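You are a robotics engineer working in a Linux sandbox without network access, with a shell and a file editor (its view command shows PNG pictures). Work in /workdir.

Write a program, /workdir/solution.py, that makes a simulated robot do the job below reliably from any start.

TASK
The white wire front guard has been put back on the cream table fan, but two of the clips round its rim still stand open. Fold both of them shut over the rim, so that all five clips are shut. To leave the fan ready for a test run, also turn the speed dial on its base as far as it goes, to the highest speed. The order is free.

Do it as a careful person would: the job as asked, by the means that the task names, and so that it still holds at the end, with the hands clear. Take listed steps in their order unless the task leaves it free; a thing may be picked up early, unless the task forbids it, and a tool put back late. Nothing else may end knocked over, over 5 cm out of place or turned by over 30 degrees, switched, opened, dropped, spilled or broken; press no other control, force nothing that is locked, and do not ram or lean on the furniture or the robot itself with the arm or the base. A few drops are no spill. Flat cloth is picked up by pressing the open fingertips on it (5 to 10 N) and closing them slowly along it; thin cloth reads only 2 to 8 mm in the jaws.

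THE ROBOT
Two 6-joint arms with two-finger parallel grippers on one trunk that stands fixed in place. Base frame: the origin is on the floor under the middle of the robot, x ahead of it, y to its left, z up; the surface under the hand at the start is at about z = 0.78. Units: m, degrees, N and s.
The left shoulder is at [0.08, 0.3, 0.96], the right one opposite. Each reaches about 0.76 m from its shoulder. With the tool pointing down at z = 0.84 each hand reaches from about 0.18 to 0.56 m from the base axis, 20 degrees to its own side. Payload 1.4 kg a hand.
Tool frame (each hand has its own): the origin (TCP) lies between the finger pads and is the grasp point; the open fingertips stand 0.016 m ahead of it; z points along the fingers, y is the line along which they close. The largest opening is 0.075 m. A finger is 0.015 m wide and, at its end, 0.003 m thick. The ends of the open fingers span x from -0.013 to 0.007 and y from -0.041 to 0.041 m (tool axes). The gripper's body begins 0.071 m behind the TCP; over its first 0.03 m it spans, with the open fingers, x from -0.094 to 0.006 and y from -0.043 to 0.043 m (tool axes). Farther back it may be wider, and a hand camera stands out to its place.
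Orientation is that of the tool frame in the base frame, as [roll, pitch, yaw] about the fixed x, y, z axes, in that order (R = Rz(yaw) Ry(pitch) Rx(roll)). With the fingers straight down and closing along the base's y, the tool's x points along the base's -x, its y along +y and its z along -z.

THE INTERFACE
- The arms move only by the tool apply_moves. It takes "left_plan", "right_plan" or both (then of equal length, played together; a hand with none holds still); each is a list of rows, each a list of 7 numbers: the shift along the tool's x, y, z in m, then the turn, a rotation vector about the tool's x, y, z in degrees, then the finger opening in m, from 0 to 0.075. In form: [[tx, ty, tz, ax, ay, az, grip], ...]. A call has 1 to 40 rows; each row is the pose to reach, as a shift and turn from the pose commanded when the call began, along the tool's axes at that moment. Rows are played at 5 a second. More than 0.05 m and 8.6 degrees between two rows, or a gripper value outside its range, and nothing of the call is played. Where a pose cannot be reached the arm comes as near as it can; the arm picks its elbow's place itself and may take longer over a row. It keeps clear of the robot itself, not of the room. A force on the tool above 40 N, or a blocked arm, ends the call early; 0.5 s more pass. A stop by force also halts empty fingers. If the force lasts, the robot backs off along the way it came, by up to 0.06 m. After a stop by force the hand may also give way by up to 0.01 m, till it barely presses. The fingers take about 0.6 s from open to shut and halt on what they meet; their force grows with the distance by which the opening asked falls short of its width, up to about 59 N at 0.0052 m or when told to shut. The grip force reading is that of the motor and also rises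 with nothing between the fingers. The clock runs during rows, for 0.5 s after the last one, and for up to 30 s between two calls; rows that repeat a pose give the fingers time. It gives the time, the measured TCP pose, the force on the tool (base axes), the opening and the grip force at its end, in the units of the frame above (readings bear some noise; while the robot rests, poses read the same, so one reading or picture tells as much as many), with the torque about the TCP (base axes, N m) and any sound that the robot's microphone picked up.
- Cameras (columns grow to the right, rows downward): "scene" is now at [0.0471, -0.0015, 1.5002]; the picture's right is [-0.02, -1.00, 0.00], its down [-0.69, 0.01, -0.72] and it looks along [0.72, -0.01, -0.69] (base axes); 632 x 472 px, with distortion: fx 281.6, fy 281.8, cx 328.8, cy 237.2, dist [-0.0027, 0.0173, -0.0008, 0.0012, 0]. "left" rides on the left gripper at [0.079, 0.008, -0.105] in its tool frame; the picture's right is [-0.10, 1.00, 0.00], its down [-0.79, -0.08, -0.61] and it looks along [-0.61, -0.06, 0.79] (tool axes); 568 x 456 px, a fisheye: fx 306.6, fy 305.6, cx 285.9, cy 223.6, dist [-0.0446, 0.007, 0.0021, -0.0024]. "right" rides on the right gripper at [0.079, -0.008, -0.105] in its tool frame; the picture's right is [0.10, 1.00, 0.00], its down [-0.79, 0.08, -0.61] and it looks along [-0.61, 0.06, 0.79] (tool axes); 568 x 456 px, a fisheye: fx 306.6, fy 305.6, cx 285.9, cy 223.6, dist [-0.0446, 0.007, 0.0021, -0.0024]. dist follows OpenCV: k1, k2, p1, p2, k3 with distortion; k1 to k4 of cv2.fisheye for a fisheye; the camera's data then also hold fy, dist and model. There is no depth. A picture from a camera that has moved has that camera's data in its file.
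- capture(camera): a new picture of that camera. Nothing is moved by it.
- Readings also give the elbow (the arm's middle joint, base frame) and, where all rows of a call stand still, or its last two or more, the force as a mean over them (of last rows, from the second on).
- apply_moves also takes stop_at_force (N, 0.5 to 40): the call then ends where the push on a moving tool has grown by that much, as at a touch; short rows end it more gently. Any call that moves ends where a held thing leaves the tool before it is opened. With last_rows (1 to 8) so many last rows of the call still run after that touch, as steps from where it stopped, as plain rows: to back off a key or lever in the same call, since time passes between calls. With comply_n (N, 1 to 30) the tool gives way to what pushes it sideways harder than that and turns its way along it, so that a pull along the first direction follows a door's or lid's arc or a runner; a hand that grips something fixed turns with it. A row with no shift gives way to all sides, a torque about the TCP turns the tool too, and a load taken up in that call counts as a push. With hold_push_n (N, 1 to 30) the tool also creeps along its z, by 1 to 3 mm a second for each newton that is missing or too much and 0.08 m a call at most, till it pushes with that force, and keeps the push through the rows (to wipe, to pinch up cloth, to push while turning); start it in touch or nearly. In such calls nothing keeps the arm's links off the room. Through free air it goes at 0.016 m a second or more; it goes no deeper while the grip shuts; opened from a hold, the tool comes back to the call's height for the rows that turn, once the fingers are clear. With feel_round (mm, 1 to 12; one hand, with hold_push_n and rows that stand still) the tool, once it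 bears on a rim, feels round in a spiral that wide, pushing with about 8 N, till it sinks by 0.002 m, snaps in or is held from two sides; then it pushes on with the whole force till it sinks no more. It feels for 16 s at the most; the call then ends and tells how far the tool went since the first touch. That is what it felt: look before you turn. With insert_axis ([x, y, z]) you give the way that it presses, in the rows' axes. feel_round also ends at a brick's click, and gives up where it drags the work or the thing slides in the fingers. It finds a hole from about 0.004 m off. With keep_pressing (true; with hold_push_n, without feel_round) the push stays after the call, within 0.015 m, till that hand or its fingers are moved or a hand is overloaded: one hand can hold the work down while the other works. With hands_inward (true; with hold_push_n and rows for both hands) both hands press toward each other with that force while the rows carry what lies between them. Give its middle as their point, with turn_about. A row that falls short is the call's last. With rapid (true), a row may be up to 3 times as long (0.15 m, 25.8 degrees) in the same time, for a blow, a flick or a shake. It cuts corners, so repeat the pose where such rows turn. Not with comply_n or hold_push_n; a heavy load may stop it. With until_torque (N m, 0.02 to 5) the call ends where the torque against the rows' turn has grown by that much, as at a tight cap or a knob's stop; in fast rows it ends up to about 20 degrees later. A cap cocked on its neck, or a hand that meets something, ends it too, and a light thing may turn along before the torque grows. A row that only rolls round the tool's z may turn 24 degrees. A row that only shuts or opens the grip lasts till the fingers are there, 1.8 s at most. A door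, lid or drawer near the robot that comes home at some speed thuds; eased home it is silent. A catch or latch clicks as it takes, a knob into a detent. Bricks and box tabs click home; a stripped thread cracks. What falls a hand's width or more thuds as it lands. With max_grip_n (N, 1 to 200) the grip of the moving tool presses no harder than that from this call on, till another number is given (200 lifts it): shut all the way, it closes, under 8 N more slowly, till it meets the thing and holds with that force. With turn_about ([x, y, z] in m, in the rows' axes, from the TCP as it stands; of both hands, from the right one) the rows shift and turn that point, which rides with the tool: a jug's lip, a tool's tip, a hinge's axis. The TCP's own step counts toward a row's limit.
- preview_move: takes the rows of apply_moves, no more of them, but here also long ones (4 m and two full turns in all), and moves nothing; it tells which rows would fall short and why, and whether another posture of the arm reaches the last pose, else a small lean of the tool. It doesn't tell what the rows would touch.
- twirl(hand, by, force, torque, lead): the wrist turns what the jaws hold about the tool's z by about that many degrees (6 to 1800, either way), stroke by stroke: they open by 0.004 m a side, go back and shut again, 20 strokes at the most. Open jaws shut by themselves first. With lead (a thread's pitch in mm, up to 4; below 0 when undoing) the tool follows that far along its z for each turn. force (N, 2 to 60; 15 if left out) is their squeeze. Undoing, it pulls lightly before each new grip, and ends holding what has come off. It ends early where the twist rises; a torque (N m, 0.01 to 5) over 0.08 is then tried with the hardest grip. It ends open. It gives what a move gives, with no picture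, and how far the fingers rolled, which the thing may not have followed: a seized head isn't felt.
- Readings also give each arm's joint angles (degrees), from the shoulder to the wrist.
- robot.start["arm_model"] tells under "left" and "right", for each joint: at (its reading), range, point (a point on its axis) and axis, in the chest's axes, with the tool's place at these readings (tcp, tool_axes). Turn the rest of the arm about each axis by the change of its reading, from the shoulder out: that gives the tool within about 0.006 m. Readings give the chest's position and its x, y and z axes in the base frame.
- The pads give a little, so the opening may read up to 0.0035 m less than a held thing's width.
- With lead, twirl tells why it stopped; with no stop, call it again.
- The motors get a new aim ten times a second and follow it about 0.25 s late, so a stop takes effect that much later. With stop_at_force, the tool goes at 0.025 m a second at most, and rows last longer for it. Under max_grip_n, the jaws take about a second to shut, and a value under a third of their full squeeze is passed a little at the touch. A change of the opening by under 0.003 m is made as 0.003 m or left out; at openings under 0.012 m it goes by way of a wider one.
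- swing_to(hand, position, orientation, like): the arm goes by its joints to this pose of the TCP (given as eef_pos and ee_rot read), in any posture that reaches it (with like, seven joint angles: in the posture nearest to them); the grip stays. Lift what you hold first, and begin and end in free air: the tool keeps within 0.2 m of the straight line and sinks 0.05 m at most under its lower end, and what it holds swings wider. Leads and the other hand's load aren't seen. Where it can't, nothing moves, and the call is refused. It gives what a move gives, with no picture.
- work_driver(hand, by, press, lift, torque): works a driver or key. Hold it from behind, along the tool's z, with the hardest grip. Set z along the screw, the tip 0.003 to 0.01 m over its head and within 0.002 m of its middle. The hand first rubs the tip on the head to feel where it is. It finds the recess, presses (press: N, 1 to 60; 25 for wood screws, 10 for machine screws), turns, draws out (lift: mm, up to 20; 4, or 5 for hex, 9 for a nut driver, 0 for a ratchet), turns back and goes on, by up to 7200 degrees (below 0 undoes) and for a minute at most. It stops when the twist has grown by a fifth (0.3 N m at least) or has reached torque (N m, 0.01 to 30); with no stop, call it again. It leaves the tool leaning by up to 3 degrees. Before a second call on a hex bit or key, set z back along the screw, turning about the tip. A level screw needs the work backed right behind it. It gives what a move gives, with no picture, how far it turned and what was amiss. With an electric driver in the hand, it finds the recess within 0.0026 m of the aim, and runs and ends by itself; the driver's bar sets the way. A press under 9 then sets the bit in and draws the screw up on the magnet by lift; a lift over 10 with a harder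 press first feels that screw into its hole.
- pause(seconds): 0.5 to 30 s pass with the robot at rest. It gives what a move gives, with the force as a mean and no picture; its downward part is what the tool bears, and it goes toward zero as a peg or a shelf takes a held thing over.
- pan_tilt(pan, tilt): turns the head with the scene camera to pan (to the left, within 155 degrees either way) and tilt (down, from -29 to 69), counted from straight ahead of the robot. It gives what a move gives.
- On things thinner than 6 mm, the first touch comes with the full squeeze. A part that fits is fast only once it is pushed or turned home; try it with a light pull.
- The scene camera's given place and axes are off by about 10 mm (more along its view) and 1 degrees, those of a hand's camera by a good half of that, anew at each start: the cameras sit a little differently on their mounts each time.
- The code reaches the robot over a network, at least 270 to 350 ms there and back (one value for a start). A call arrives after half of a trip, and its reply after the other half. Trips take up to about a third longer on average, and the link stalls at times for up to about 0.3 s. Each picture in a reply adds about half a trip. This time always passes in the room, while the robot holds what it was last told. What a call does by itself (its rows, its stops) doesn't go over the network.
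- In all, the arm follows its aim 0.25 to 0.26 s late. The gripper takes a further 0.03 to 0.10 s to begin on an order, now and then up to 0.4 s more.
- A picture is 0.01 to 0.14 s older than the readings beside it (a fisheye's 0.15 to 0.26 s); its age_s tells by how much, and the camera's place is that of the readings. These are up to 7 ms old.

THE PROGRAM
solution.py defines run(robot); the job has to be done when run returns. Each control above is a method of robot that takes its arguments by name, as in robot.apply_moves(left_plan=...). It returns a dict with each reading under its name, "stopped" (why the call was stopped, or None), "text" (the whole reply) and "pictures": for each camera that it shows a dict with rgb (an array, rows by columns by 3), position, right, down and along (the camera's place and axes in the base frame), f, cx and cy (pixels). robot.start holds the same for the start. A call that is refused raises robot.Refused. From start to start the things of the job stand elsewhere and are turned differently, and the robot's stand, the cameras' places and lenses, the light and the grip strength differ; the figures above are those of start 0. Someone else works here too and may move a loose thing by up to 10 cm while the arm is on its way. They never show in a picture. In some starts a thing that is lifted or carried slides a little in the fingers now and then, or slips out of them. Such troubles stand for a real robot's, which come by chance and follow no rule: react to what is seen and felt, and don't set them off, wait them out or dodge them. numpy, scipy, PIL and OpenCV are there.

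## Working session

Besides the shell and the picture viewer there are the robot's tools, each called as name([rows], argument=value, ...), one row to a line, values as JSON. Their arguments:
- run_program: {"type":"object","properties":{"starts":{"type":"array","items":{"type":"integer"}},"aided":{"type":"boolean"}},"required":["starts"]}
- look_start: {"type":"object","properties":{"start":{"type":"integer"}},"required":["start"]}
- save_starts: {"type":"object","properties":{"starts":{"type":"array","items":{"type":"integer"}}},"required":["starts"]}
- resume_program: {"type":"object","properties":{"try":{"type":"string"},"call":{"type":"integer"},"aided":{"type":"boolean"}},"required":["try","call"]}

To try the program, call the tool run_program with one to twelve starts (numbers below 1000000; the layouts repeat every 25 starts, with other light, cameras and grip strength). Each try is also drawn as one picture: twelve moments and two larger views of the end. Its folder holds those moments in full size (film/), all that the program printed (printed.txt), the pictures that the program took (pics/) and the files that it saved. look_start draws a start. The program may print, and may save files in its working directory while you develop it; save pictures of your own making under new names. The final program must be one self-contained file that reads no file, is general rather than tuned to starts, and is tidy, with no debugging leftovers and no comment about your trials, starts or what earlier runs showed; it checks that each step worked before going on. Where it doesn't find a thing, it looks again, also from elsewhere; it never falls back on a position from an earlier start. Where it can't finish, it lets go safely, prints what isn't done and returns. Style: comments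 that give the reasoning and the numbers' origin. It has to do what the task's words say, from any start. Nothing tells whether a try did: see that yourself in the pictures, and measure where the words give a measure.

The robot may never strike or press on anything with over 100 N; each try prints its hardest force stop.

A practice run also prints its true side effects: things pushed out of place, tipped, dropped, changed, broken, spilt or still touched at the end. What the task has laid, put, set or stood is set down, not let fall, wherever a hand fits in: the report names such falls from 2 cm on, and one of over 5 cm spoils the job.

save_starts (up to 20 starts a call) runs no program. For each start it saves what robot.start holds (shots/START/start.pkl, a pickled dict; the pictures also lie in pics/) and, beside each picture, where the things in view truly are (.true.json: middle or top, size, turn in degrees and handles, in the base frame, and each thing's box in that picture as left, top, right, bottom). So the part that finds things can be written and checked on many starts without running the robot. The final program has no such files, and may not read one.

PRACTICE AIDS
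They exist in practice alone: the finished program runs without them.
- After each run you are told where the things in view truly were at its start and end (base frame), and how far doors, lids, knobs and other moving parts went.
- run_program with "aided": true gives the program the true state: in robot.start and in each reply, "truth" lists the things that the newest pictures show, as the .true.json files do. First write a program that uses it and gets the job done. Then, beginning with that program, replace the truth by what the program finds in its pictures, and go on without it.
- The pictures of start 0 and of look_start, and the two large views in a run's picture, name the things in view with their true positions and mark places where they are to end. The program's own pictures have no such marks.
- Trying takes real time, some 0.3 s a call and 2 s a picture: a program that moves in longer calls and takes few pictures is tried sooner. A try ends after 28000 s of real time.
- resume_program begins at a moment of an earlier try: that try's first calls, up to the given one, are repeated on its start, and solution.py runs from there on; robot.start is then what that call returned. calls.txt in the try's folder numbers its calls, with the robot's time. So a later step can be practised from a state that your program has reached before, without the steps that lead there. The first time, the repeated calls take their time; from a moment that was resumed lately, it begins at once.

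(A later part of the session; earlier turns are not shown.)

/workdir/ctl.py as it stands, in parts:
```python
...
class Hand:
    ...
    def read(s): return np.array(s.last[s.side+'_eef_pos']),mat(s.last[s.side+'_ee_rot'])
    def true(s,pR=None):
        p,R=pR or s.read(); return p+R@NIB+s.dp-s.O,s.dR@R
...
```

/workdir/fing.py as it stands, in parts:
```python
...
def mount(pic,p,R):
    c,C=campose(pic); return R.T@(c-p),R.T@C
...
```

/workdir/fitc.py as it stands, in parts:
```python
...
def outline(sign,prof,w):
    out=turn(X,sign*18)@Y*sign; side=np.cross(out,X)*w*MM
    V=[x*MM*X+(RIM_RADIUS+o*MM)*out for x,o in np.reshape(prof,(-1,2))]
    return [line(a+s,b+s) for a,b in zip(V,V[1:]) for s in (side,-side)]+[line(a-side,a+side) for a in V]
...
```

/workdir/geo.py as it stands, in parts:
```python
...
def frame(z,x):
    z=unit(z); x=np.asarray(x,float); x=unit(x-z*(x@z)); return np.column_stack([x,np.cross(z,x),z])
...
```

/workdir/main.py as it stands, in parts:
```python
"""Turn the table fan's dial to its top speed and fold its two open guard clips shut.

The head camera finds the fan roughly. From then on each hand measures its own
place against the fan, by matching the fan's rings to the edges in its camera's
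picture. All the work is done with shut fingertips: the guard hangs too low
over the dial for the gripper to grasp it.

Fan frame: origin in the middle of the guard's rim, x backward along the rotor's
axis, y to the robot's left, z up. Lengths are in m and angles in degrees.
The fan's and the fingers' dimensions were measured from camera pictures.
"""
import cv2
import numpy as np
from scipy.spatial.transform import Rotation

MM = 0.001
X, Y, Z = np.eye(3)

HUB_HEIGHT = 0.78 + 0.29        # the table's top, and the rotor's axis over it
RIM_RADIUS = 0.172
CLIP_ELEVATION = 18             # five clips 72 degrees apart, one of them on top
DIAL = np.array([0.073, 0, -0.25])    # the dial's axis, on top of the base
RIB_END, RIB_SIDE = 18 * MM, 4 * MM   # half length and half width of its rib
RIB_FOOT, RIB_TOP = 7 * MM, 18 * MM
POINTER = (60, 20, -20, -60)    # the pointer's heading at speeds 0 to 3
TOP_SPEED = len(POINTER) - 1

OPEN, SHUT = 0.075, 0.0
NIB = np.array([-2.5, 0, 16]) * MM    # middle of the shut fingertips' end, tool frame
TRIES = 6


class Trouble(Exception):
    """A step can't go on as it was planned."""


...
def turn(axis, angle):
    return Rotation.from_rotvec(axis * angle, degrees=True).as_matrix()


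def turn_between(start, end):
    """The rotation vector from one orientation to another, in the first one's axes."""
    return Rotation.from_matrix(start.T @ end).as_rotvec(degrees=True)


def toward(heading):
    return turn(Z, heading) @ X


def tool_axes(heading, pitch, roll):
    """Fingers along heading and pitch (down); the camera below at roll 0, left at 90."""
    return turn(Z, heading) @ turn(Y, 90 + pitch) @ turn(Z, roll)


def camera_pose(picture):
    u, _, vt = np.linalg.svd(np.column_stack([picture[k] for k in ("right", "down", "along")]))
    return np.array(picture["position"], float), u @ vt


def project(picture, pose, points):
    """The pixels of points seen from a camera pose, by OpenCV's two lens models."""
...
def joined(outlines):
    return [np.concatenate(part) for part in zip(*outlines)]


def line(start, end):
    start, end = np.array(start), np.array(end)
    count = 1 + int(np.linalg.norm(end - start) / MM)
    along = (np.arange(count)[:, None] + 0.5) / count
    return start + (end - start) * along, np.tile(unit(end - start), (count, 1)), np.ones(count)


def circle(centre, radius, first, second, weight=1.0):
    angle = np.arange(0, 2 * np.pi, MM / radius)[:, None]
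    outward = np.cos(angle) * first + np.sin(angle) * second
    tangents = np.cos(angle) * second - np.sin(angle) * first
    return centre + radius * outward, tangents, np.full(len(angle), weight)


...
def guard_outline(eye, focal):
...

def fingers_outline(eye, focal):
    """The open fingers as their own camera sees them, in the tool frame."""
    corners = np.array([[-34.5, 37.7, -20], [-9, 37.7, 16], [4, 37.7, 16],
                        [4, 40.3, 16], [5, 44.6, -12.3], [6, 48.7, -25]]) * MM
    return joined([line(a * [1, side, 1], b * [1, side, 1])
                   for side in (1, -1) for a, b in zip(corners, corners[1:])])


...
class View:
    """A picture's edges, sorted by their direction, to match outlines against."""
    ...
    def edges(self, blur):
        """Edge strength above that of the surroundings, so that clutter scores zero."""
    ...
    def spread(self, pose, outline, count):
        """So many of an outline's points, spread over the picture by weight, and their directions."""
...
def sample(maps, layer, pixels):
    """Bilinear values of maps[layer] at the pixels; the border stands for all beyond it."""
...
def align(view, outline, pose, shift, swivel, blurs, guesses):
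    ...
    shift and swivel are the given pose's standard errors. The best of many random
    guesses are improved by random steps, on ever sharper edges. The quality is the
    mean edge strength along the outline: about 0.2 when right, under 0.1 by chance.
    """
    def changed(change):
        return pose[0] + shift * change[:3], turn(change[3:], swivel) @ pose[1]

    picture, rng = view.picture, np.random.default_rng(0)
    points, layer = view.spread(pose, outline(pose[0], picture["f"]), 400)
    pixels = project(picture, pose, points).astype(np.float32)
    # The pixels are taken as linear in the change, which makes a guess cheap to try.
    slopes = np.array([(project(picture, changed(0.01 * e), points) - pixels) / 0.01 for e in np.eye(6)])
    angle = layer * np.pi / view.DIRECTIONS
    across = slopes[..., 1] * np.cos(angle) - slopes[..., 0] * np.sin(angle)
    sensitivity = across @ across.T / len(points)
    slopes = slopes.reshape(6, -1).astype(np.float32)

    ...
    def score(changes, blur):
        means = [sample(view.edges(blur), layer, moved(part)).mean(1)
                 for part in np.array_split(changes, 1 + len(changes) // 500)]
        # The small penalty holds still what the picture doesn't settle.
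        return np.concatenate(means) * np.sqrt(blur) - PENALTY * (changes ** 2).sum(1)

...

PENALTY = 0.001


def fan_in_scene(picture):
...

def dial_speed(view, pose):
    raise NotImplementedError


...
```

```bash
cd /workdir && python - <<'EOF'
s=open('main.py').read()
head='''"""Turn the table fan's dial to its top speed and fold its two open guard clips shut.

The head camera finds the fan roughly. From then on each hand measures its own
place against the fan, by matching the fan's outline to the edges in its camera's
picture. All the work is done with shut fingertips: the guard hangs too low
over the dial for the gripper to grasp it.

Fan frame: origin in the middle of the guard's rim, x backward along the rotor's
axis, y to the robot's left, z up. Lengths are in m and angles in degrees.
The fan's and the fingers' dimensions were measured from camera pictures.
"""
import cv2
import numpy as np
from scipy.spatial.transform import Rotation

MM = 0.001
X, Y, Z = np.eye(3)

HUB_HEIGHT = 0.78 + 0.29        # the table's top, and the rotor's axis over it
RIM_RADIUS = 0.172
CLIP_ELEVATION = 18             # of the two side clips: five lie 72 degrees apart, one on top
DIAL = np.array([0.073, 0, -0.25])    # the dial's axis, on top of the base
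DIAL_OFF, DIAL_RANGE = 60, 120  # the pointer's heading when off, and its way clockwise to the stop

OPEN, SHUT = 0.075, 0.0
NIB = np.array([-2.5, 0, 16]) * MM    # middle of the shut fingertips' end, tool frame
PUSHES = 4      # at most so many in one visit of a hand to the fan
ROUNDS = 3      # of visits, each with a new search for the fan


'''
s=head+s[s.index("class Trouble"):]
s=s.replace("- PENALTY * (changes","- 0.001 * (changes").replace("\nPENALTY = 0.001\n","")
s=s.replace('''def fingers_outline(eye, focal):''','''def clip_outline(sign, shut):
    """A side clip: a bent strip 12 mm wide, whose bends lie (back, out) in mm from the rim."""
    bends = ((0.1, 3.6), (11.1, 5.1), (13.4, 9.7)) if shut else ((-4.8, -3.1), (-4.7, 12.6), (-12.6, 11))
    outward = clip_outward(sign)
    side = np.cross(outward, X) * 5.8 * MM
    middles = [back * MM * X + (RIM_RADIUS + out * MM) * outward for back, out in bends]
    return joined([line(a + s, b + s) for a, b in zip(middles, middles[1:]) for s in (side, -side)]
                  + [line(a - side, a + side) for a in middles])


def fingers_outline(eye, focal):''')
s=s.replace('''def camera_pose(picture):''','''def clip_outward(sign):
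    """From the hub toward the side clip on the left (sign 1) or right (-1)."""
    return turn(X, sign * CLIP_ELEVATION) @ Y * sign


def camera_pose(picture):''')
a=s.index("def dial_speed(view, pose):")
tail='''def dial_angle(view, pose):
    """How far the dial is turned from off, to about 3 degrees."""
    def along_rib(channel, points):
        return sample(np.ascontiguousarray(channel[None]), 0, project(view.picture, pose, DIAL + points * MM)).mean(2)

    angles = np.arange(-15, DIAL_RANGE + 16)
    pointer = np.array([toward(DIAL_OFF - angle) for angle in angles])[:, None, None]
    # The red mark lies on the rib's top, 19 mm up and from 5 to 16 mm out.
    red = cv2.GaussianBlur(view.lab[..., 1], (0, 0), 0.7) - cv2.GaussianBlur(view.lab[..., 1], (0, 0), 3)
    mark = along_rib(red, pointer * np.linspace(5, 16, 12)[:, None] + Z * np.linspace(18, 20, 5)[:, None, None]).max(1)
    if mark.max() < 1:      # the mark gives 2 Lab units or more, bare plastic under 1
        raise Trouble("the dial's red mark doesn't show")
    # Finer than that: the crease at the rib's foot (4 mm from its middle, 7 mm up)
    # stays sharp only when the picture is averaged along the rib's true direction.
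    across = np.cross(pointer, Z)
    face = 4 * across * np.sign(across @ (pose[0] - DIAL))[..., None]
    shade = along_rib(view.lab[..., 0], face + pointer * np.arange(-15, 16)[:, None] + Z * np.arange(3, 11, 0.5)[:, None, None])
    crease = np.linalg.norm(shade[:, 4:] - 2 * shade[:, 2:-2] + shade[:, :-4], axis=1)
    return angles[np.argmax(2 * mark / mark.max() + crease / crease.max())]


def clip_in_view(view, pose, sign):
    """Whether a side clip is shut, and how far round the rim it lies from its expected place."""
    rolls = np.arange(-3, 3.1, 0.2)
    nudges = np.mgrid[-1:2, -1:2].reshape(2, -1, 1).transpose(1, 2, 0)     # a pixel either way
    scores = []
    for shut in (False, True):
        points, layer = view.spread(pose, clip_outline(sign, shut), 100)
        pixels = project(view.picture, pose, np.array([points @ turn(X, roll).T for roll in rolls]))
        scores.append(sample(view.edges(0.7), layer, pixels[:, None] + nudges).mean(2).max(1))
    # A shut clip stands out against the background and leads by 0.1 or more; an open one doesn't lead.
    shut = scores[1].max() > scores[0].max() + 0.05
    return shut, rolls[scores[int(shut)].argmax()]


# ---------------------------------------------------------------- hands

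class Hand:
    """One hand, steered by the place of its shut fingertips (the nib) in the fan frame."""

    def __init__(self, robot, side):
        self.robot, self.side = robot, side
        self.sign = 1 if side == "left" else -1
        self.grip = OPEN
        self.reply = robot.start
        self.aim = self._pose()             # the pose last commanded, base frame
        self.trim = np.zeros(3)             # added to each aim, against the joints' friction
        self.clicks = 0                     # heard while this hand moved
        self.given_mount = self.mount = None                # the camera's pose in the tool frame
        self.fan_axes = self.offset = self.twist = None     # from readings to the fan frame

    def _pose(self):
        axes = Rotation.from_euler("xyz", self.reply[self.side + "_ee_rot"], degrees=True).as_matrix()
        return np.array(self.reply[self.side + "_eef_pos"]), axes

    def _picture(self):
        return self.robot.capture(camera=self.side)["pictures"][self.side]

    def _find_mount(self):
        """Find where the camera truly sits on the gripper, from its view of the open fingers."""
        self.reply = self.robot.pause(seconds=0.5)
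        picture = self._picture()
        (eye, eye_axes), (tcp, axes) = camera_pose(picture), self._pose()
        self.given_mount = axes.T @ (eye - tcp), axes.T @ eye_axes
        self.mount, quality = align(View(picture), fingers_outline, self.given_mount,
                                    5 * MM, 0.35, (3, 2, 1.2, 0.7), 5000)
        return quality > 0.2    # the black fingers give 0.3 or more before any lighter ground

    def get_ready(self):
        found = self._find_mount()
        self.rest()
        if not (found or self._find_mount()):
            raise Trouble(f"the {self.side} camera doesn't show its fingers")
        self.grip = SHUT
        self._play(*self.aim, step=0.02)

    def expect_fan(self, origin, axes):
        """Start from the head camera's rough fix; each look then corrects it."""
        self.fan_axes, self.offset, self.twist = axes, -axes.T @ origin, axes.T

    def to_fan(self, point):
        return self.fan_axes.T @ point + self.offset

    def nib(self):
        tcp, axes = self._pose()
        return self.to_fan(tcp + axes @ NIB)

    def _to_base(self, nib, axes):
        axes = self.twist.T @ axes
        return self.fan_axes @ (nib - self.offset) - axes @ NIB, axes

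    def look(self, rough=False):
        """Measure the hand's place against the fan; gives the view and the camera's pose."""
        view = View(self._picture(), hide_fingers=True)
        eye, eye_axes = camera_pose(view.picture)
        read_axes = eye_axes @ self.given_mount[1].T
        read_nib = self.to_fan(eye + read_axes @ (NIB - self.given_mount[0]))
        axes = self.twist @ read_axes
        pose = read_nib + axes @ (self.mount[0] - NIB), axes @ self.mount[1]
        if rough:
            # The head camera is good to about 15 mm, the hand's readings to 6 degrees.
            pose, _ = align(view, fan_outline, pose, 15 * MM, 3.5, (5, 3, 2), 20000)
        # From one look to the next, the readings' error changes by up to 10 mm and 2 degrees.
        pose, _ = align(view, fan_outline, pose, 5 * MM, 1.2, (5, 3, 2, 1.2), 10000)
        pose, quality = align(view, fan_outline, pose, 2 * MM, 0.6, (1.2, 0.7), 300)
        if quality < 0.12:
            raise Trouble(f"the {self.side} camera doesn't show the fan where it was")
        axes = pose[1] @ self.mount[1].T
        self.offset = self.offset + pose[0] + axes @ (NIB - self.mount[0]) - read_nib
        self.twist = axes @ read_axes.T
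        return view, pose

    def revise(self, rotation):
        """Take the hand to be turned by this rotation about the fan's origin."""
        self.offset = self.offset + rotation @ self.nib() - self.nib()
        self.twist = rotation @ self.twist

    def _check_stop(self):
        if self.reply["stopped"]:
            self.aim, self.trim = self._pose(), np.zeros(3)
            raise Trouble(f"the {self.side} hand was stopped: {self.reply['stopped']}")

    def _swing(self, tcp, axes):
        orientation = Rotation.from_matrix(axes).as_euler("xyz", degrees=True)
        self.reply = self.robot.swing_to(hand=self.side, position=tcp.tolist(), orientation=orientation.tolist())
        self.aim, self.trim = (tcp, axes), np.zeros(3)
        self._check_stop()

    def _play(self, tcp, axes, step):
        start, start_axes = self.aim
        shift, rotation = start_axes.T @ (tcp - start), turn_between(start_axes, axes)
        count = 1 + int(max(np.linalg.norm(shift) / step, np.linalg.norm(rotation) / 7))
        rows = [[*(shift * i / count), *(rotation * i / count), self.grip] for i in range(1, count + 1)]
        # The arm follows 0.25 s late: one more row lets it come to rest for readings and pictures.
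        self.reply = self.robot.apply_moves(**{self.side + "_plan": np.array(rows + rows[-1:]).tolist()})
        self.clicks += "click" in self.reply["text"]
        self.aim = tcp, axes
        self._check_stop()

    def rest(self):
        """Draw back to the hand's own side, from where a swing to any view clears the guard."""
        self._swing(np.array([0.33, 0.26 * self.sign, 0.96]), tool_axes(-10 * self.sign, 55, 0))

    def swing(self, nib, axes):
        self._swing(*self._to_base(nib, axes))
        self.move(nib, axes)    # a swing can end 12 mm short

    def move(self, nib, axes, step=0.02):
        self._play(*self._to_base(nib + self.trim, axes), step)

    def steer(self, nib, axes, only=None):
        """Move slowly and trim away the miss; in a push only along the one free direction."""
        self.move(nib, axes, step=0.01)
        miss = nib - self.nib()
        self.trim = np.clip(self.trim + 0.6 * (miss if only is None else only * (miss @ only)), -0.02, 0.02)


class Work:
    """One hand's share of the job. A subclass gives its far view, do and back_out."""

    def __init__(self, hand, far):
        self.hand, self.far = hand, far
        self.close_in = False       # whether the hand has to back out before it may swing

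    def visit(self):
        """Go from rest to the fan and back. Gives whether the share is seen to be done."""
        hand, done = self.hand, False
        try:
            hand.expect_fan(*find_fan(hand.robot))
            hand.swing(*self.far)
            hand.look(rough=True)
            done = self.do()
        except (Trouble, hand.robot.Refused) as trouble:
            print(f"Backing off: {trouble}")
        self.leave()
        hand.rest()
        return done

    def leave(self):
        if self.close_in:
            self.back_out()
            self.hand.trim[:] = 0
            self.hand.move(*self.far)
            self.close_in = False


# ---------------------------------------------------------------- the dial

class DialWork(Work):
    """Pushes on the dial's rib, with places in mm ahead, left and up from the dial's axis.

    The fingers lie nearly level with the camera outward: only so do the gripper's
    body (86 mm thick) and the wrist's motor fit between the base and the guard,
    with 3 mm or more to spare at these headings. The rib (36 by 8 mm, from 7 to
    18 mm up) goes round by one detent of 40 degrees for each push: the left hand
    pokes its pointer, the right sweeps its tail aside and then pokes it home.
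    """

    HEIGHT = 14.5     # the 5 mm thick nib overlaps the rib and clears the disc under it
    SWEEP_FROM = 18   # from this turn on, the right hand's fingers get in beside the tail
    POKE_FROM = 68    # from this turn on, the tail lies far enough left to be poked

    def __init__(self, hand):
        self.heading = -15 if hand.sign > 0 else 30
        self.axes = turn(Z, self.heading)
        self.roll = 90 * hand.sign
        self.level = self.pitched(8)
        super().__init__(hand, (self.at(-150, 15 * hand.sign, 60), self.pitched(30)))

    def pitched(self, pitch):
        return tool_axes(self.heading, pitch, self.roll)

    def at(self, ahead, left, up=HEIGHT):
        return DIAL + self.axes @ [ahead, left, up] * MM

    def where(self):
        return self.axes.T @ (self.hand.nib() - DIAL) / MM

    def enter(self, ahead, left):
        """Go in under the guard one way only, so that the friction's trim settles."""
        self.hand.move(self.at(-100, left, 19), self.pitched(15))
        self.close_in = True
        self.hand.trim[2] = -3 * MM     # friction holds the nib high while the arm reaches out
        for back in (60, 40, 22, 10, 0):
            self.hand.look()
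            self.hand.steer(self.at(ahead - back, left), self.level)
            # Along its reach the arm is stiff, and trails by under 2.5 mm in free air.
            if self.where()[0] < ahead - back - 3.5:
                raise Trouble(f"the {self.hand.side} hand is held up on its way to the dial")

    def back_out(self):
        ahead, left, _ = self.where()
        # Drawing in, the friction holds the nib a little more low than it held it high.
        self.hand.trim[2] = np.clip(abs(self.hand.trim[2]) + 2 * MM, 5 * MM, 12 * MM)
        for back in (12, 30, 55):
            if ahead - back > -100:
                self.hand.steer(self.at(ahead - back, left), self.level, only=Z)
        self.hand.move(self.at(-100, left, 19), self.pitched(15))

    def poke(self, ahead, left, goal):
        """Push straight on an end of the rib, following its arc, till the nib is at the goal."""
        self.enter(ahead[0], left[0])
        for aim in np.arange(ahead[0] + 2.5, goal + 12, 2.5):
            self.hand.steer(self.at(aim, np.interp(aim, ahead, left)), self.level, only=Z)
            reached = self.where()[0]
            # At about 2 N/mm, a lag of 8 mm would be more than the loose fan stands.
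            if reached > goal or aim - reached > 8:
                break

    def sweep(self):
        """Sweep the rib's tail to the left with the fingers' side, 5 mm in from its end.

        Sideways the arm is soft (0.13 N/mm), so its aim has to lead by up to 60 mm. The
        aim goes round the shoulder, as the joints do, and creeps ahead so that the
        fingers' slope can't wedge them out.
        """
        depth, start = -13, -18
        self.enter(depth, start)
        shoulder = self.hand.to_fan(np.array([0.06, 0.3 * self.hand.sign, 0]))
        creep = 0
        for way in np.arange(5, 90, 5) * MM:
            arm = self.at(depth + creep, start) - shoulder
            swing = turn(Z, np.degrees(way / np.hypot(*arm[:2])))
            self.hand.steer(shoulder + swing @ arm, swing @ self.level, only=Z)
            ahead, left, _ = self.where()
            if left > 2:    # the tail has gone over the detent's crest
                break
            creep = min(creep + 0.2 + 0.6 * max(depth - ahead, 0), 6)

    def do(self):
        self.hand.move(*self.far)
        poked_home = False
        for pushes in range(PUSHES + 1):
            angle = dial_angle(*self.hand.look(rough=True))
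            # The dial can stick on the last crest, 15 to 20 degrees short of its stop.
            done = angle >= self.SWEEP_FROM if self.hand.sign > 0 else poked_home and angle > DIAL_RANGE - 8
            if done or pushes == PUSHES:
                return done
            if self.hand.sign > 0:
                # Farther than 9 mm ahead, the wrist's motor would meet the guard.
                self.poke((-8, 7), (19.5, 18.5), 6.5)
            elif angle < self.SWEEP_FROM:
                return False
            elif angle < self.POKE_FROM:
                self.sweep()
            else:
                # At the stop the rib lies square across the hand, its face 4 mm before the axis.
                self.poke((-23, -15, -10, -4), (10, 11, 15, 17.5), -4.5)
                poked_home = True
            self.leave()


# ---------------------------------------------------------------- the clips

class ClipWork(Work):
    """Folds the clip on the hand's side, with places in mm back and out from the rim.

    The fingers point back and 40 degrees inward. The nib takes the open clip's lip
    back along an arc about the rim, and then presses it down till the catch clicks.
    """

    VIEW = (-55, 30)
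    APPROACH = ((-42, 16), (-32, 10))
    FOLD = ((-15, 9), (-9, 9), (-4, 10), (1, 10), (6, 10), (9, 9), (12, 6), (14, 3), (16, 0), (18, -3), (20, -6))

    def __init__(self, hand):
        super().__init__(hand, (np.array([-0.13, 0.16 * hand.sign, 0]), tool_axes(-28 * hand.sign, 40, 0)))
        self.outward = clip_outward(hand.sign)
        self.along_rim = hand.sign * np.cross(self.outward, X)
        fingers = np.cos(np.radians(40)) * X - np.sin(np.radians(40)) * self.outward
        self.axes = np.column_stack([self.along_rim, np.cross(fingers, self.along_rim), fingers])
        self.pushes, self.clicked = 0, False

    def at(self, back, out):
        return back * MM * X + (RIM_RADIUS + out * MM) * self.outward

    def looks_shut(self):
        """The round guard can't tell how far round the rim the hand is; the clip does."""
        shut, roll = clip_in_view(*self.hand.look(), self.hand.sign)
        self.hand.revise(turn(X, -roll))
        return shut

    def back_out(self):
        self.hand.trim[:] = 0
        back = self.hand.nib()[0] / MM
        self.hand.move(self.at(min(back - 8, 0), 30), self.axes)
        self.hand.move(self.at(-75, 40), self.axes)

    def fold(self):
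        for point in self.APPROACH:
            self.hand.steer(self.at(*point), self.axes)
            self.looks_shut()
        self.hand.steer(self.at(-22, 9), self.axes)
        self.pushes += 1
        clicks = self.hand.clicks
        for point in self.FOLD:
            self.hand.steer(self.at(*point), self.axes, only=self.along_rim)
            # Pressing on after the click would only swivel the fan's head.
            if self.hand.clicks > clicks:
                break
        self.back_out()
        self.clicked = self.hand.clicks > clicks

    def do(self):
        self.close_in = True
        self.hand.move(self.at(-75, 40), self.axes)
        for pushes in range(PUSHES + 1):
            self.looks_shut()
            self.hand.steer(self.at(*self.VIEW), self.axes)
            # A clip that only rests on its catch looks shut too: it takes a click, or a second full push.
            done = self.looks_shut() and (self.clicked or self.pushes >= 2)
            if done or pushes == PUSHES:
                return done
            self.fold()


def run(robot):
    left, right = Hand(robot, "left"), Hand(robot, "right")
    to_do = {
        "turn the dial to its highest speed": [DialWork(left), DialWork(right)],
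        "shut the right clip": [ClipWork(right)],
        "shut the left clip": [ClipWork(left)],
    }
    try:
        left.get_ready()
        right.get_ready()
        for _ in range(ROUNDS):
            for name, shares in list(to_do.items()):
                if all(share.visit() for share in shares):
                    del to_do[name]
    except (Trouble, robot.Refused) as trouble:
        # A hand that can't get clear holds nothing, and does least harm by keeping still.
        print(f"Giving up: {trouble}")
    print("Not done: " + "; ".join(to_do) if to_do else "Both clips are shut and the dial is at its stop.")
'''
s=s[:a]+tail
open('main.py','w').write(s)
EOF
cat > dev.py <<'EOF'

# ======== development hooks ========
import pickle,sys
np.set_printoptions(precision=1,suppress=True,linewidth=200)
LOG=[]; TRUTH={}; OUT=[]; Q=[0]
def say(*a): OUT.append(' '.join(str(x) for x in a))
def _state():
    o=[]
    for n,k in (('second table fan guard clip','L'),('fifth table fan guard clip','R'),('table fan speed dial','D'),('table fan motor','M')):
        if n in TRUTH: o.append(f"{k}={TRUTH[n]['now']:.0f}" if k!='M' else f"M={TRUTH[n]['now']:.1f}")
    if 'table fan front guard' in TRUTH: o.append(str(TRUTH['table fan front guard']['centre'][:2]))
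    return ' '.join(o)
def _picture(self):
    r=self.robot.capture(camera=self.side)
    for t in r.get('truth',[]): TRUTH[t['name']]=t
    pic=r['pictures'][self.side]
    LOG.append(dict(cam=self.side,pic=pic,tag=sys._getframe(3).f_code.co_name,truth=dict(TRUTH),read={k:v for k,v in self.reply.items() if k!='pictures'},mount=self.mount))
    return pic
Hand._picture=_picture
_align=align
def align(*a):
    p,q=_align(*a); Q[0]=q; return p,q
_look=Hand.look
def look(self,rough=False):
    o=self.offset.copy(); tw=self.twist.copy()
    try: v,pose=_look(self,rough)
    except Trouble: say('look',len(LOG)-1,'FAILED',round(Q[0],3)); raise
    LOG[-1].update(pose=pose,rough=rough,q=Q[0],chg=self.offset-o)
    say('look',len(LOG)-1,LOG[-1]['tag'],'R' if rough else '','chg',(self.offset-o)*1000,round(np.linalg.norm(turn_between(tw,self.twist)),1),'q',round(Q[0],2),_state())
    return v,pose
Hand.look=look
_cal=Hand._find_mount
def cal(self):
    ok=_cal(self); say('mount',(self.mount[0]-self.given_mount[0])*1000,round(Q[0],2)); return ok
Hand._find_mount=cal
_steer=Hand.steer
def steer(self,nib,axes,*a,**k):
    _steer(self,nib,axes,*a,**k); n=self.nib(); F=np.array(self.reply[self.side+'_wrist_force'])
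    if nib[2]<-0.15: B=turn(Z,-15 if self.sign>0 else 30).T; o=DIAL
    else:
        out=turn(X,self.sign*18)@Y*self.sign; B=np.array([X,out,-self.sign*np.cross(out,X)]); o=RIM_RADIUS*out
    extra=[x for x in self.reply['text'].split('\n') if not x.startswith(('left','right','clock','chest','head '))]
    say('   want',B@(nib-o)*1000,'at',B@(n-o)*1000,'trim',B@self.trim*1000,'F',B@F,*extra)
    if any('click' not in x for x in extra): print(*extra)
Hand.steer=steer
_ds,_cs,_ff=dial_angle,clip_in_view,find_fan
def dial_angle(view,pose):
    LOG[-1]['ask']='dial'
    s=_ds(view,pose); say('ANGLE',s); print(s,end=' '); return s
def clip_in_view(view,pose,sign):
    LOG[-1]['ask']='clip'
    s=_cs(view,pose,sign); say('CLIP',s[0],round(s[1],1)); print('os'[int(s[0])],end=''); return s
def find_fan(robot):
    f=_ff(robot); say('FAN',f[0]*1000,round(np.degrees(np.arctan2(f[1][1,0],f[1][0,0])),1)); return f
_fs=fan_in_scene; SC=[]
def fan_in_scene(p):
    SC.append(p); f=_fs(p)
    if f is None: say('NO FAN')
    return f
_run=run
def run(robot):
    try: _run(robot)
    finally:
        pickle.dump(LOG,open('log.pkl','wb')); pickle.dump(SC,open('scene.pkl','wb')); open('trace.txt','w').write('\n'.join(OUT)+'\n')
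EOF
cat main.py dev.py > solution.py
cat > chk.py <<'EOF'
import pickle,time,glob,json
from main import *
import main_v1 as old
np.set_printoptions(precision=1,suppress=True,linewidth=200)
for n in range(15):
    S=pickle.load(open(f'shots/{n}/start.pkl','rb'))
    t=time.time(); f=fan_in_scene(S['pictures']['scene']); t=time.time()-t
    tr=json.load(open(glob.glob(f'shots/{n}/pics/*scene.true.json')[0])); tr=tr if isinstance(tr,list) else tr['things']
    c=np.array([x for x in tr if x['name']=='table fan front guard'][0]['centre'])+[0.031,0,0]
    o=[n,(f[0]-c)*1000 if f else None,round(np.degrees(np.arctan2(f[1][1,0],f[1][0,0])),1) if f else None,round(t,1)]
    for side in ('left','right'):
        pic=S['pictures'][side]; axes=Rotation.from_euler("xyz",S[side+"_ee_rot"],degrees=True).as_matrix(); tcp=np.array(S[side+'_eef_pos'])
        eye,ea=camera_pose(pic); g=axes.T@(eye-tcp),axes.T@ea
        m,q=align(View(pic),fingers_outline,g,5*MM,0.35,(3,2,1.2,0.7),5000)
        m0,q0=old.align(old.View(pic),old.fingers_outline,g,5*MM,0.35,(3,2,1.2,0.7),5000,0.3)
        o+=['|',(m[0]-g[0])*1000,round(q,2),(m[1].T@(NIB-m[0])-m0[1].T@(NIB-m0[0]))*1000]
    print(*o)
EOF
python chk.py
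```

```text
0 [  4. -10.   0.] 0.0 1.9 | [-3.4  4.4  3.7] 0.39 [-0.  -0.   0.1] | [-6.4 -1.8  0.9] 0.4 [ 0.1 -0.1  0.1]
1 [10.  2.  0.] 0.0 1.8 | [-7.9 -0.5 12. ] 0.39 [ 0.   0.  -0.1] | [ 2.6  0.6 -4.8] 0.41 [-0.  0. -0.]
2 [ 20. -10.   0.] 0.0 1.8 | [-2.3  3.8 -0.7] 0.4 [-0.  -0.1  0.1] | [ 1.2  2.5 -5.9] 0.39 [-0.  -0.   0.1]
3 [8. 4. 0.] 0.0 1.8 | [-14.6   0.6   1. ] 0.41 [-0.   0.  -0.1] | [ 1.2 -2.1 -3.1] 0.42 [-0.1  0.1  0.1]
4 [-2. 12.  0.] 0.0 1.9 | [-0.2  1.7 -7. ] 0.42 [-0.  0.  0.] | [ 3.2 -2.6 -3.2] 0.44 [ 0.  -0.1  0.1]
5 [-16. -10.   0.] 2.5 2.0 | [-6.6  3.9  8.4] 0.4 [-0.  -0.   0.2] | [-1.1 -0.7 -2.8] 0.46 [-0.   0.1  0.1]
6 [-16. -14.   0.] 0.0 1.8 | [ 0.5 -2.  -5.6] 0.42 [-0.  -0.   0.1] | [ 3.7 -2.3 -9.4] 0.42 [-0.  -0.   0.1]
7 [-14.   0.   0.] 0.0 1.8 | [ 5.3  3.7 -2.4] 0.43 [-0.  -0.1  0. ] | [ 5.9 -1.2  1.8] 0.41 [-0.   0.  -0.2]
8 None None 1.4 | [-2.7 -1.1  2. ] 0.42 [ 0.  -0.1  0.2] | [  0.7  -1.5 -11.4] 0.4 [-0.   0.1 -0.1]
9 [4. 2. 0.] 0.0 1.7 | [ 0.8 -0.1  0.4] 0.41 [-0.  0.  0.] | [ 8.6 -3.9 -3.3] 0.45 [-0.  -0.1  0.2]
10 [-18.  -2.   0.] -2.5 1.7 | [-2.3 -2.3  4.5] 0.41 [ 0.  -0.1  0.1] | [ -1.3   4.7 -10.3] 0.34 [-0.   0.   0.1]
11 [14. 10.  0.] 2.5 1.8 | [-5.5  2.9  3.3] 0.42 [-0.2 -0.1  0.3] | [-3.5  1.6 -2. ] 0.39 [ 0.  -0.1  0.2]
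12 [ 20. -16.   0.] -2.5 1.7 | [-16.8  -0.9   9.3] 0.4 [-0.1  0.1 -0.1] | [-1.9  0.3  1.4] 0.45 [ 0.  -0.1  0. ]
13 [-4.  4.  0.] 0.0 1.8 | [-4.1  2.  -3.7] 0.38 [0.  0.1 0.1] | [ 2.7  2.5 -4.8] 0.4 [-0.  -0.  -0.1]
14 [16. -4.  0.] 0.0 1.8 | [-2.9 -7.5  3.9] 0.39 [0. 0. 0.] | [-3.8  6.   0.6] 0.33 [-0.  -0.2  0.4]
```

```bash
cd /workdir && cat > chk2.py <<'EOF'
import pickle,time,glob,json
from main import *
np.set_printoptions(precision=2,suppress=True,linewidth=200)
def run(picture,outline,blur,step):
    view = View(picture)
    eye, eye_axes = camera_pose(picture)
    def scores(origins, yaw, blur):
        axes, middle = turn(Z, yaw), origins.mean(0)
        pose = axes.T @ (eye - middle), axes.T @ eye_axes
        points, layer = view.spread(pose, outline(pose[0], picture["f"]), 600)
        pixels = project(picture, (eye, eye_axes), points @ axes.T + origins[:, None])
        return sample(view.edges(blur), layer, pixels).mean(1)
    def grid(middle, half_x, half_y, step):
        return middle + np.mgrid[-half_x:half_x:step, -half_y:half_y:step, 0:1].reshape(3, -1).T
    origins = grid(np.array([0.63, 0, HUB_HEIGHT]), 0.23, 0.35, step * MM)
    coarse = np.max([scores(origins, yaw, blur) for yaw in (-15, 0, 15)], axis=0)
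    peak = origins[coarse.argmax()]
    far=np.linalg.norm(origins - peak, axis=1) > 0.05
    p2=origins[far][coarse[far].argmax()]
    fs=[max(scores(grid(p,0.012,0.012,2*MM),yaw,1.2).max() for yaw in np.arange(-20,21,5)) for p in (peak,p2)]
    return coarse.max()/coarse[far].max(),fs[0],fs[1],peak[0],peak[1]
PICS=[pickle.load(open(f'shots/{n}/start.pkl','rb'))['pictures']['scene'] for n in range(15)]
for name,o in (('fan',fan_outline),('guard',guard_outline),('g+label',lambda e,f:joined([guard_outline(e,f),circle(DIAL,0.0359,X,Y,3)]))):
    R=np.array([run(p,o,2,8) for p in PICS]); print(name); print(R.T)
EOF
python chk2.py
```

```text
fan
[[ 2.79  3.78  2.47  3.14  2.85  3.32  2.98  2.6   1.28  3.86  3.11  2.81  2.23  2.79  2.69]
 [ 0.14  0.15  0.14  0.15  0.16  0.12  0.14  0.09  0.07  0.16  0.14  0.13  0.13  0.14  0.14]
 [ 0.04  0.03  0.05  0.05  0.06  0.04  0.05  0.04  0.07  0.04  0.04  0.05  0.06  0.05  0.06]
 [ 0.54  0.6   0.61  0.6   0.64  0.58  0.62  0.58  0.64  0.6   0.62  0.66  0.66  0.59  0.66]
 [-0.01  0.   -0.01 -0.05  0.01 -0.06 -0.01  0.   -0.01  0.    0.05  0.06 -0.01  0.    0.04]]
guard
[[ 3.11  4.02  2.35  2.84  2.54  3.18  2.52  2.52  1.29  3.56  2.79  2.39  1.78  2.55  2.47]
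 [ 0.16  0.15  0.15  0.14  0.15  0.12  0.14  0.09  0.08  0.16  0.14  0.12  0.12  0.14  0.13]
 [ 0.03  0.04  0.05  0.05  0.06  0.04  0.06  0.03  0.07  0.04  0.05  0.05  0.06  0.05  0.06]
 [ 0.54  0.6   0.61  0.6   0.64  0.58  0.62  0.58  0.63  0.59  0.62  0.66  0.66  0.59  0.66]
 [-0.01  0.   -0.01 -0.05  0.01 -0.06 -0.01  0.   -0.01  0.    0.05  0.06 -0.01  0.    0.04]]
g+label
[[ 2.62  3.35  2.05  2.9   2.68  2.59  2.6   2.47  1.47  2.95  2.34  2.41  2.17  2.6   2.44]
 [ 0.13  0.15  0.14  0.14  0.15  0.12  0.14  0.1   0.07  0.16  0.13  0.13  0.13  0.14  0.13]
 [ 0.05  0.04  0.06  0.04  0.06  0.05  0.05  0.05  0.07  0.06  0.06  0.05  0.06  0.06  0.05]
 [ 0.55  0.6   0.61  0.6   0.64  0.58  0.62  0.58  0.64  0.59  0.62  0.66  0.66  0.59  0.66]
 [-0.01  0.   -0.01 -0.05  0.01 -0.06 -0.01  0.   -0.01  0.    0.05  0.06 -0.01  0.    0.04]]
```

```bash
cd /workdir && python - <<'EOF'
s=open('main.py').read()
a=s.index("    def grid(middle, half_x")
b=s.index("def find_fan(robot)")
new='''    def grid(middle, *offsets):
        return middle + np.stack(np.meshgrid(*offsets), -1).reshape(-1, 3) * MM

    # All of the table that the arms reach, in steps of about 4 pixels. The height is
    # known, but the camera's own errors can make it seem 30 mm off.
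    origins = grid(HUB_HEIGHT * Z, range(400, 860, 8), range(-350, 350, 8), (-24, -12, 0, 12, 24))
    coarse = np.max([scores(origins, yaw, 2) for yaw in (-15, 0, 15)], axis=0)
    peak = origins[coarse.argmax()]
    ratio = coarse.max() / coarse[np.linalg.norm(origins - peak, axis=1) > 0.06].max()
    origins, yaws = grid(peak, *[range(-15, 16, 3)] * 3), np.arange(-25, 26, 2.5)
    fine = np.array([scores(origins, yaw, 1.2) for yaw in yaws])
    yaw, origin = np.unravel_index(fine.argmax(), fine.shape)
    print(ratio, fine.max())
    return origins[origin], turn(Z, yaws[yaw])


'''
s=s[:a]+new+s[b:]
s=s.replace('''        pixels = project(picture, (eye, eye_axes), points @ axes.T + origins[:, None])
        return sample(view.edges(blur), layer, pixels).mean(1)
''','''        return np.concatenate([
            sample(view.edges(blur), layer, project(picture, (eye, eye_axes), points @ axes.T + part[:, None])).mean(1)
            for part in np.array_split(origins, 1 + len(origins) // 200)])
''').replace('picture["f"]), 600)','picture["f"]), 400)')
open('main_t.py','w').write(s)
EOF
cat > chk3.py <<'EOF'
import pickle,time,glob,json
from main_t import *
np.set_printoptions(precision=1,suppress=True,linewidth=200)
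for n in range(15):
    S=pickle.load(open(f'shots/{n}/start.pkl','rb'))
    t=time.time(); f=fan_in_scene(S['pictures']['scene']); t=time.time()-t
    tr=json.load(open(glob.glob(f'shots/{n}/pics/*scene.true.json')[0])); tr=tr if isinstance(tr,list) else tr['things']
    c=np.array([x for x in tr if x['name']=='table fan front guard'][0]['centre'])+[0.031,0,0]
    print('     ',n,(f[0]-c)*1000 if f else None,round(np.degrees(np.arctan2(f[1][1,0],f[1][0,0])),1) if f else None,round(t,1))
EOF
python chk3.py | paste - -
```

```text
1.8107483630169 0.1469793963824668	      0 [ 8. -9. -3.] 0.0 2.8
1.8883914733115617 0.15250106063273372	      1 [5. 2. 3.] 0.0 2.8
1.6434668284217202 0.14469781774070287	      2 [14. -9.  3.] 0.0 2.6
1.7709372107304782 0.14867114995849107	      3 [2. 4. 3.] 0.0 2.8
1.635331248043277 0.15485015902862487	      4 [-5. 13.  3.] 2.5 2.7
2.162333031729162 0.1510378803942646	      5 [ -3. -12. -12.] 0.0 2.9
1.6399974699219848 0.14941235430291308	      6 [ -9. -14.  -6.] 0.0 2.8
1.6837796967843355 0.14443922157029376	      7 [  8.  -1. -21.] 0.0 2.9
1.5935478281046285 0.1376648344777335	      8 [-11.   4.  24.] -2.5 2.8
2.0050372057890966 0.15911722128501027	      9 [ 8.  2. -3.] 0.0 2.9
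1.6983011595019588 0.15324597317183172	      10 [-12.  -3.  -6.] -2.5 2.6
1.6159550754616625 0.14847150683398636	      11 [1. 8. 9.] 0.0 2.7
1.6156506310254526 0.14689857814885132	      12 [  9. -14.   9.] -2.5 2.6
1.6867240074420775 0.1403903689578723	      13 [-0.  2. -3.] 0.0 2.6
1.5129828686846454 0.14116592356720878	      14 [23. -5. -9.] 0.0 2.7
```

```bash
cd /workdir && python - <<'EOF'
s=open('main_t.py').read()
a=s.index("    # All of the table that the arms reach")
b=s.index("def find_fan(robot)")
new='''    # All of the table that the arms reach, in steps of about 4 pixels. The height is
    # known, but the camera's own errors can make it seem 30 mm off.
    origins = grid(HUB_HEIGHT * Z, range(400, 860, 8), range(-350, 350, 8), range(-36, 37, 12))
    coarse = np.max([scores(origins, yaw, 2) for yaw in (-15, 0, 15)], axis=0)
    origins, yaws = grid(origins[coarse.argmax()], *[range(-15, 16, 3)] * 3), np.arange(-25, 26, 2.5)
    fine = np.array([scores(origins, yaw, 1.2) for yaw in yaws])
    if fine.max() < 0.1:    # the fan gives about 0.15, other things under 0.08
        return None
    yaw, origin = np.unravel_index(fine.argmax(), fine.shape)
    return np.append(origins[origin, :2], HUB_HEIGHT), turn(Z, yaws[yaw])


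'''
s=s[:a]+new+s[b:]
open('main.py','w').write(s)
t=s.replace("    coarse = np.max([scores(origins, yaw, 2)","    origins=origins[np.linalg.norm(origins-AVOID,axis=1)>0.12]\n    coarse = np.max([scores(origins, yaw, 2)").replace("    if fine.max() < 0.1: ","    print(round(fine.max(),3),end=' ')\n    if fine.max() < 0.1: ")
g={}; exec(t,g)
import pickle,json,glob,numpy as np
for n in range(15):
    S=pickle.load(open(f'shots/{n}/start.pkl','rb'))
    tr=json.load(open(glob.glob(f'shots/{n}/pics/*scene.true.json')[0])); tr=tr if isinstance(tr,list) else tr['things']
    g['AVOID']=np.array([x for x in tr if x['name']=='table fan front guard'][0]['centre'])+[0.031,0,0]
    g['fan_in_scene'](S['pictures']['scene'])
EOF
cat main.py dev.py > solution.py
```

```text
0.049 0.044 0.075 0.05 0.055 0.051 0.052 0.034 0.046 0.042 0.044 0.059 0.074 0.047 0.087 
```

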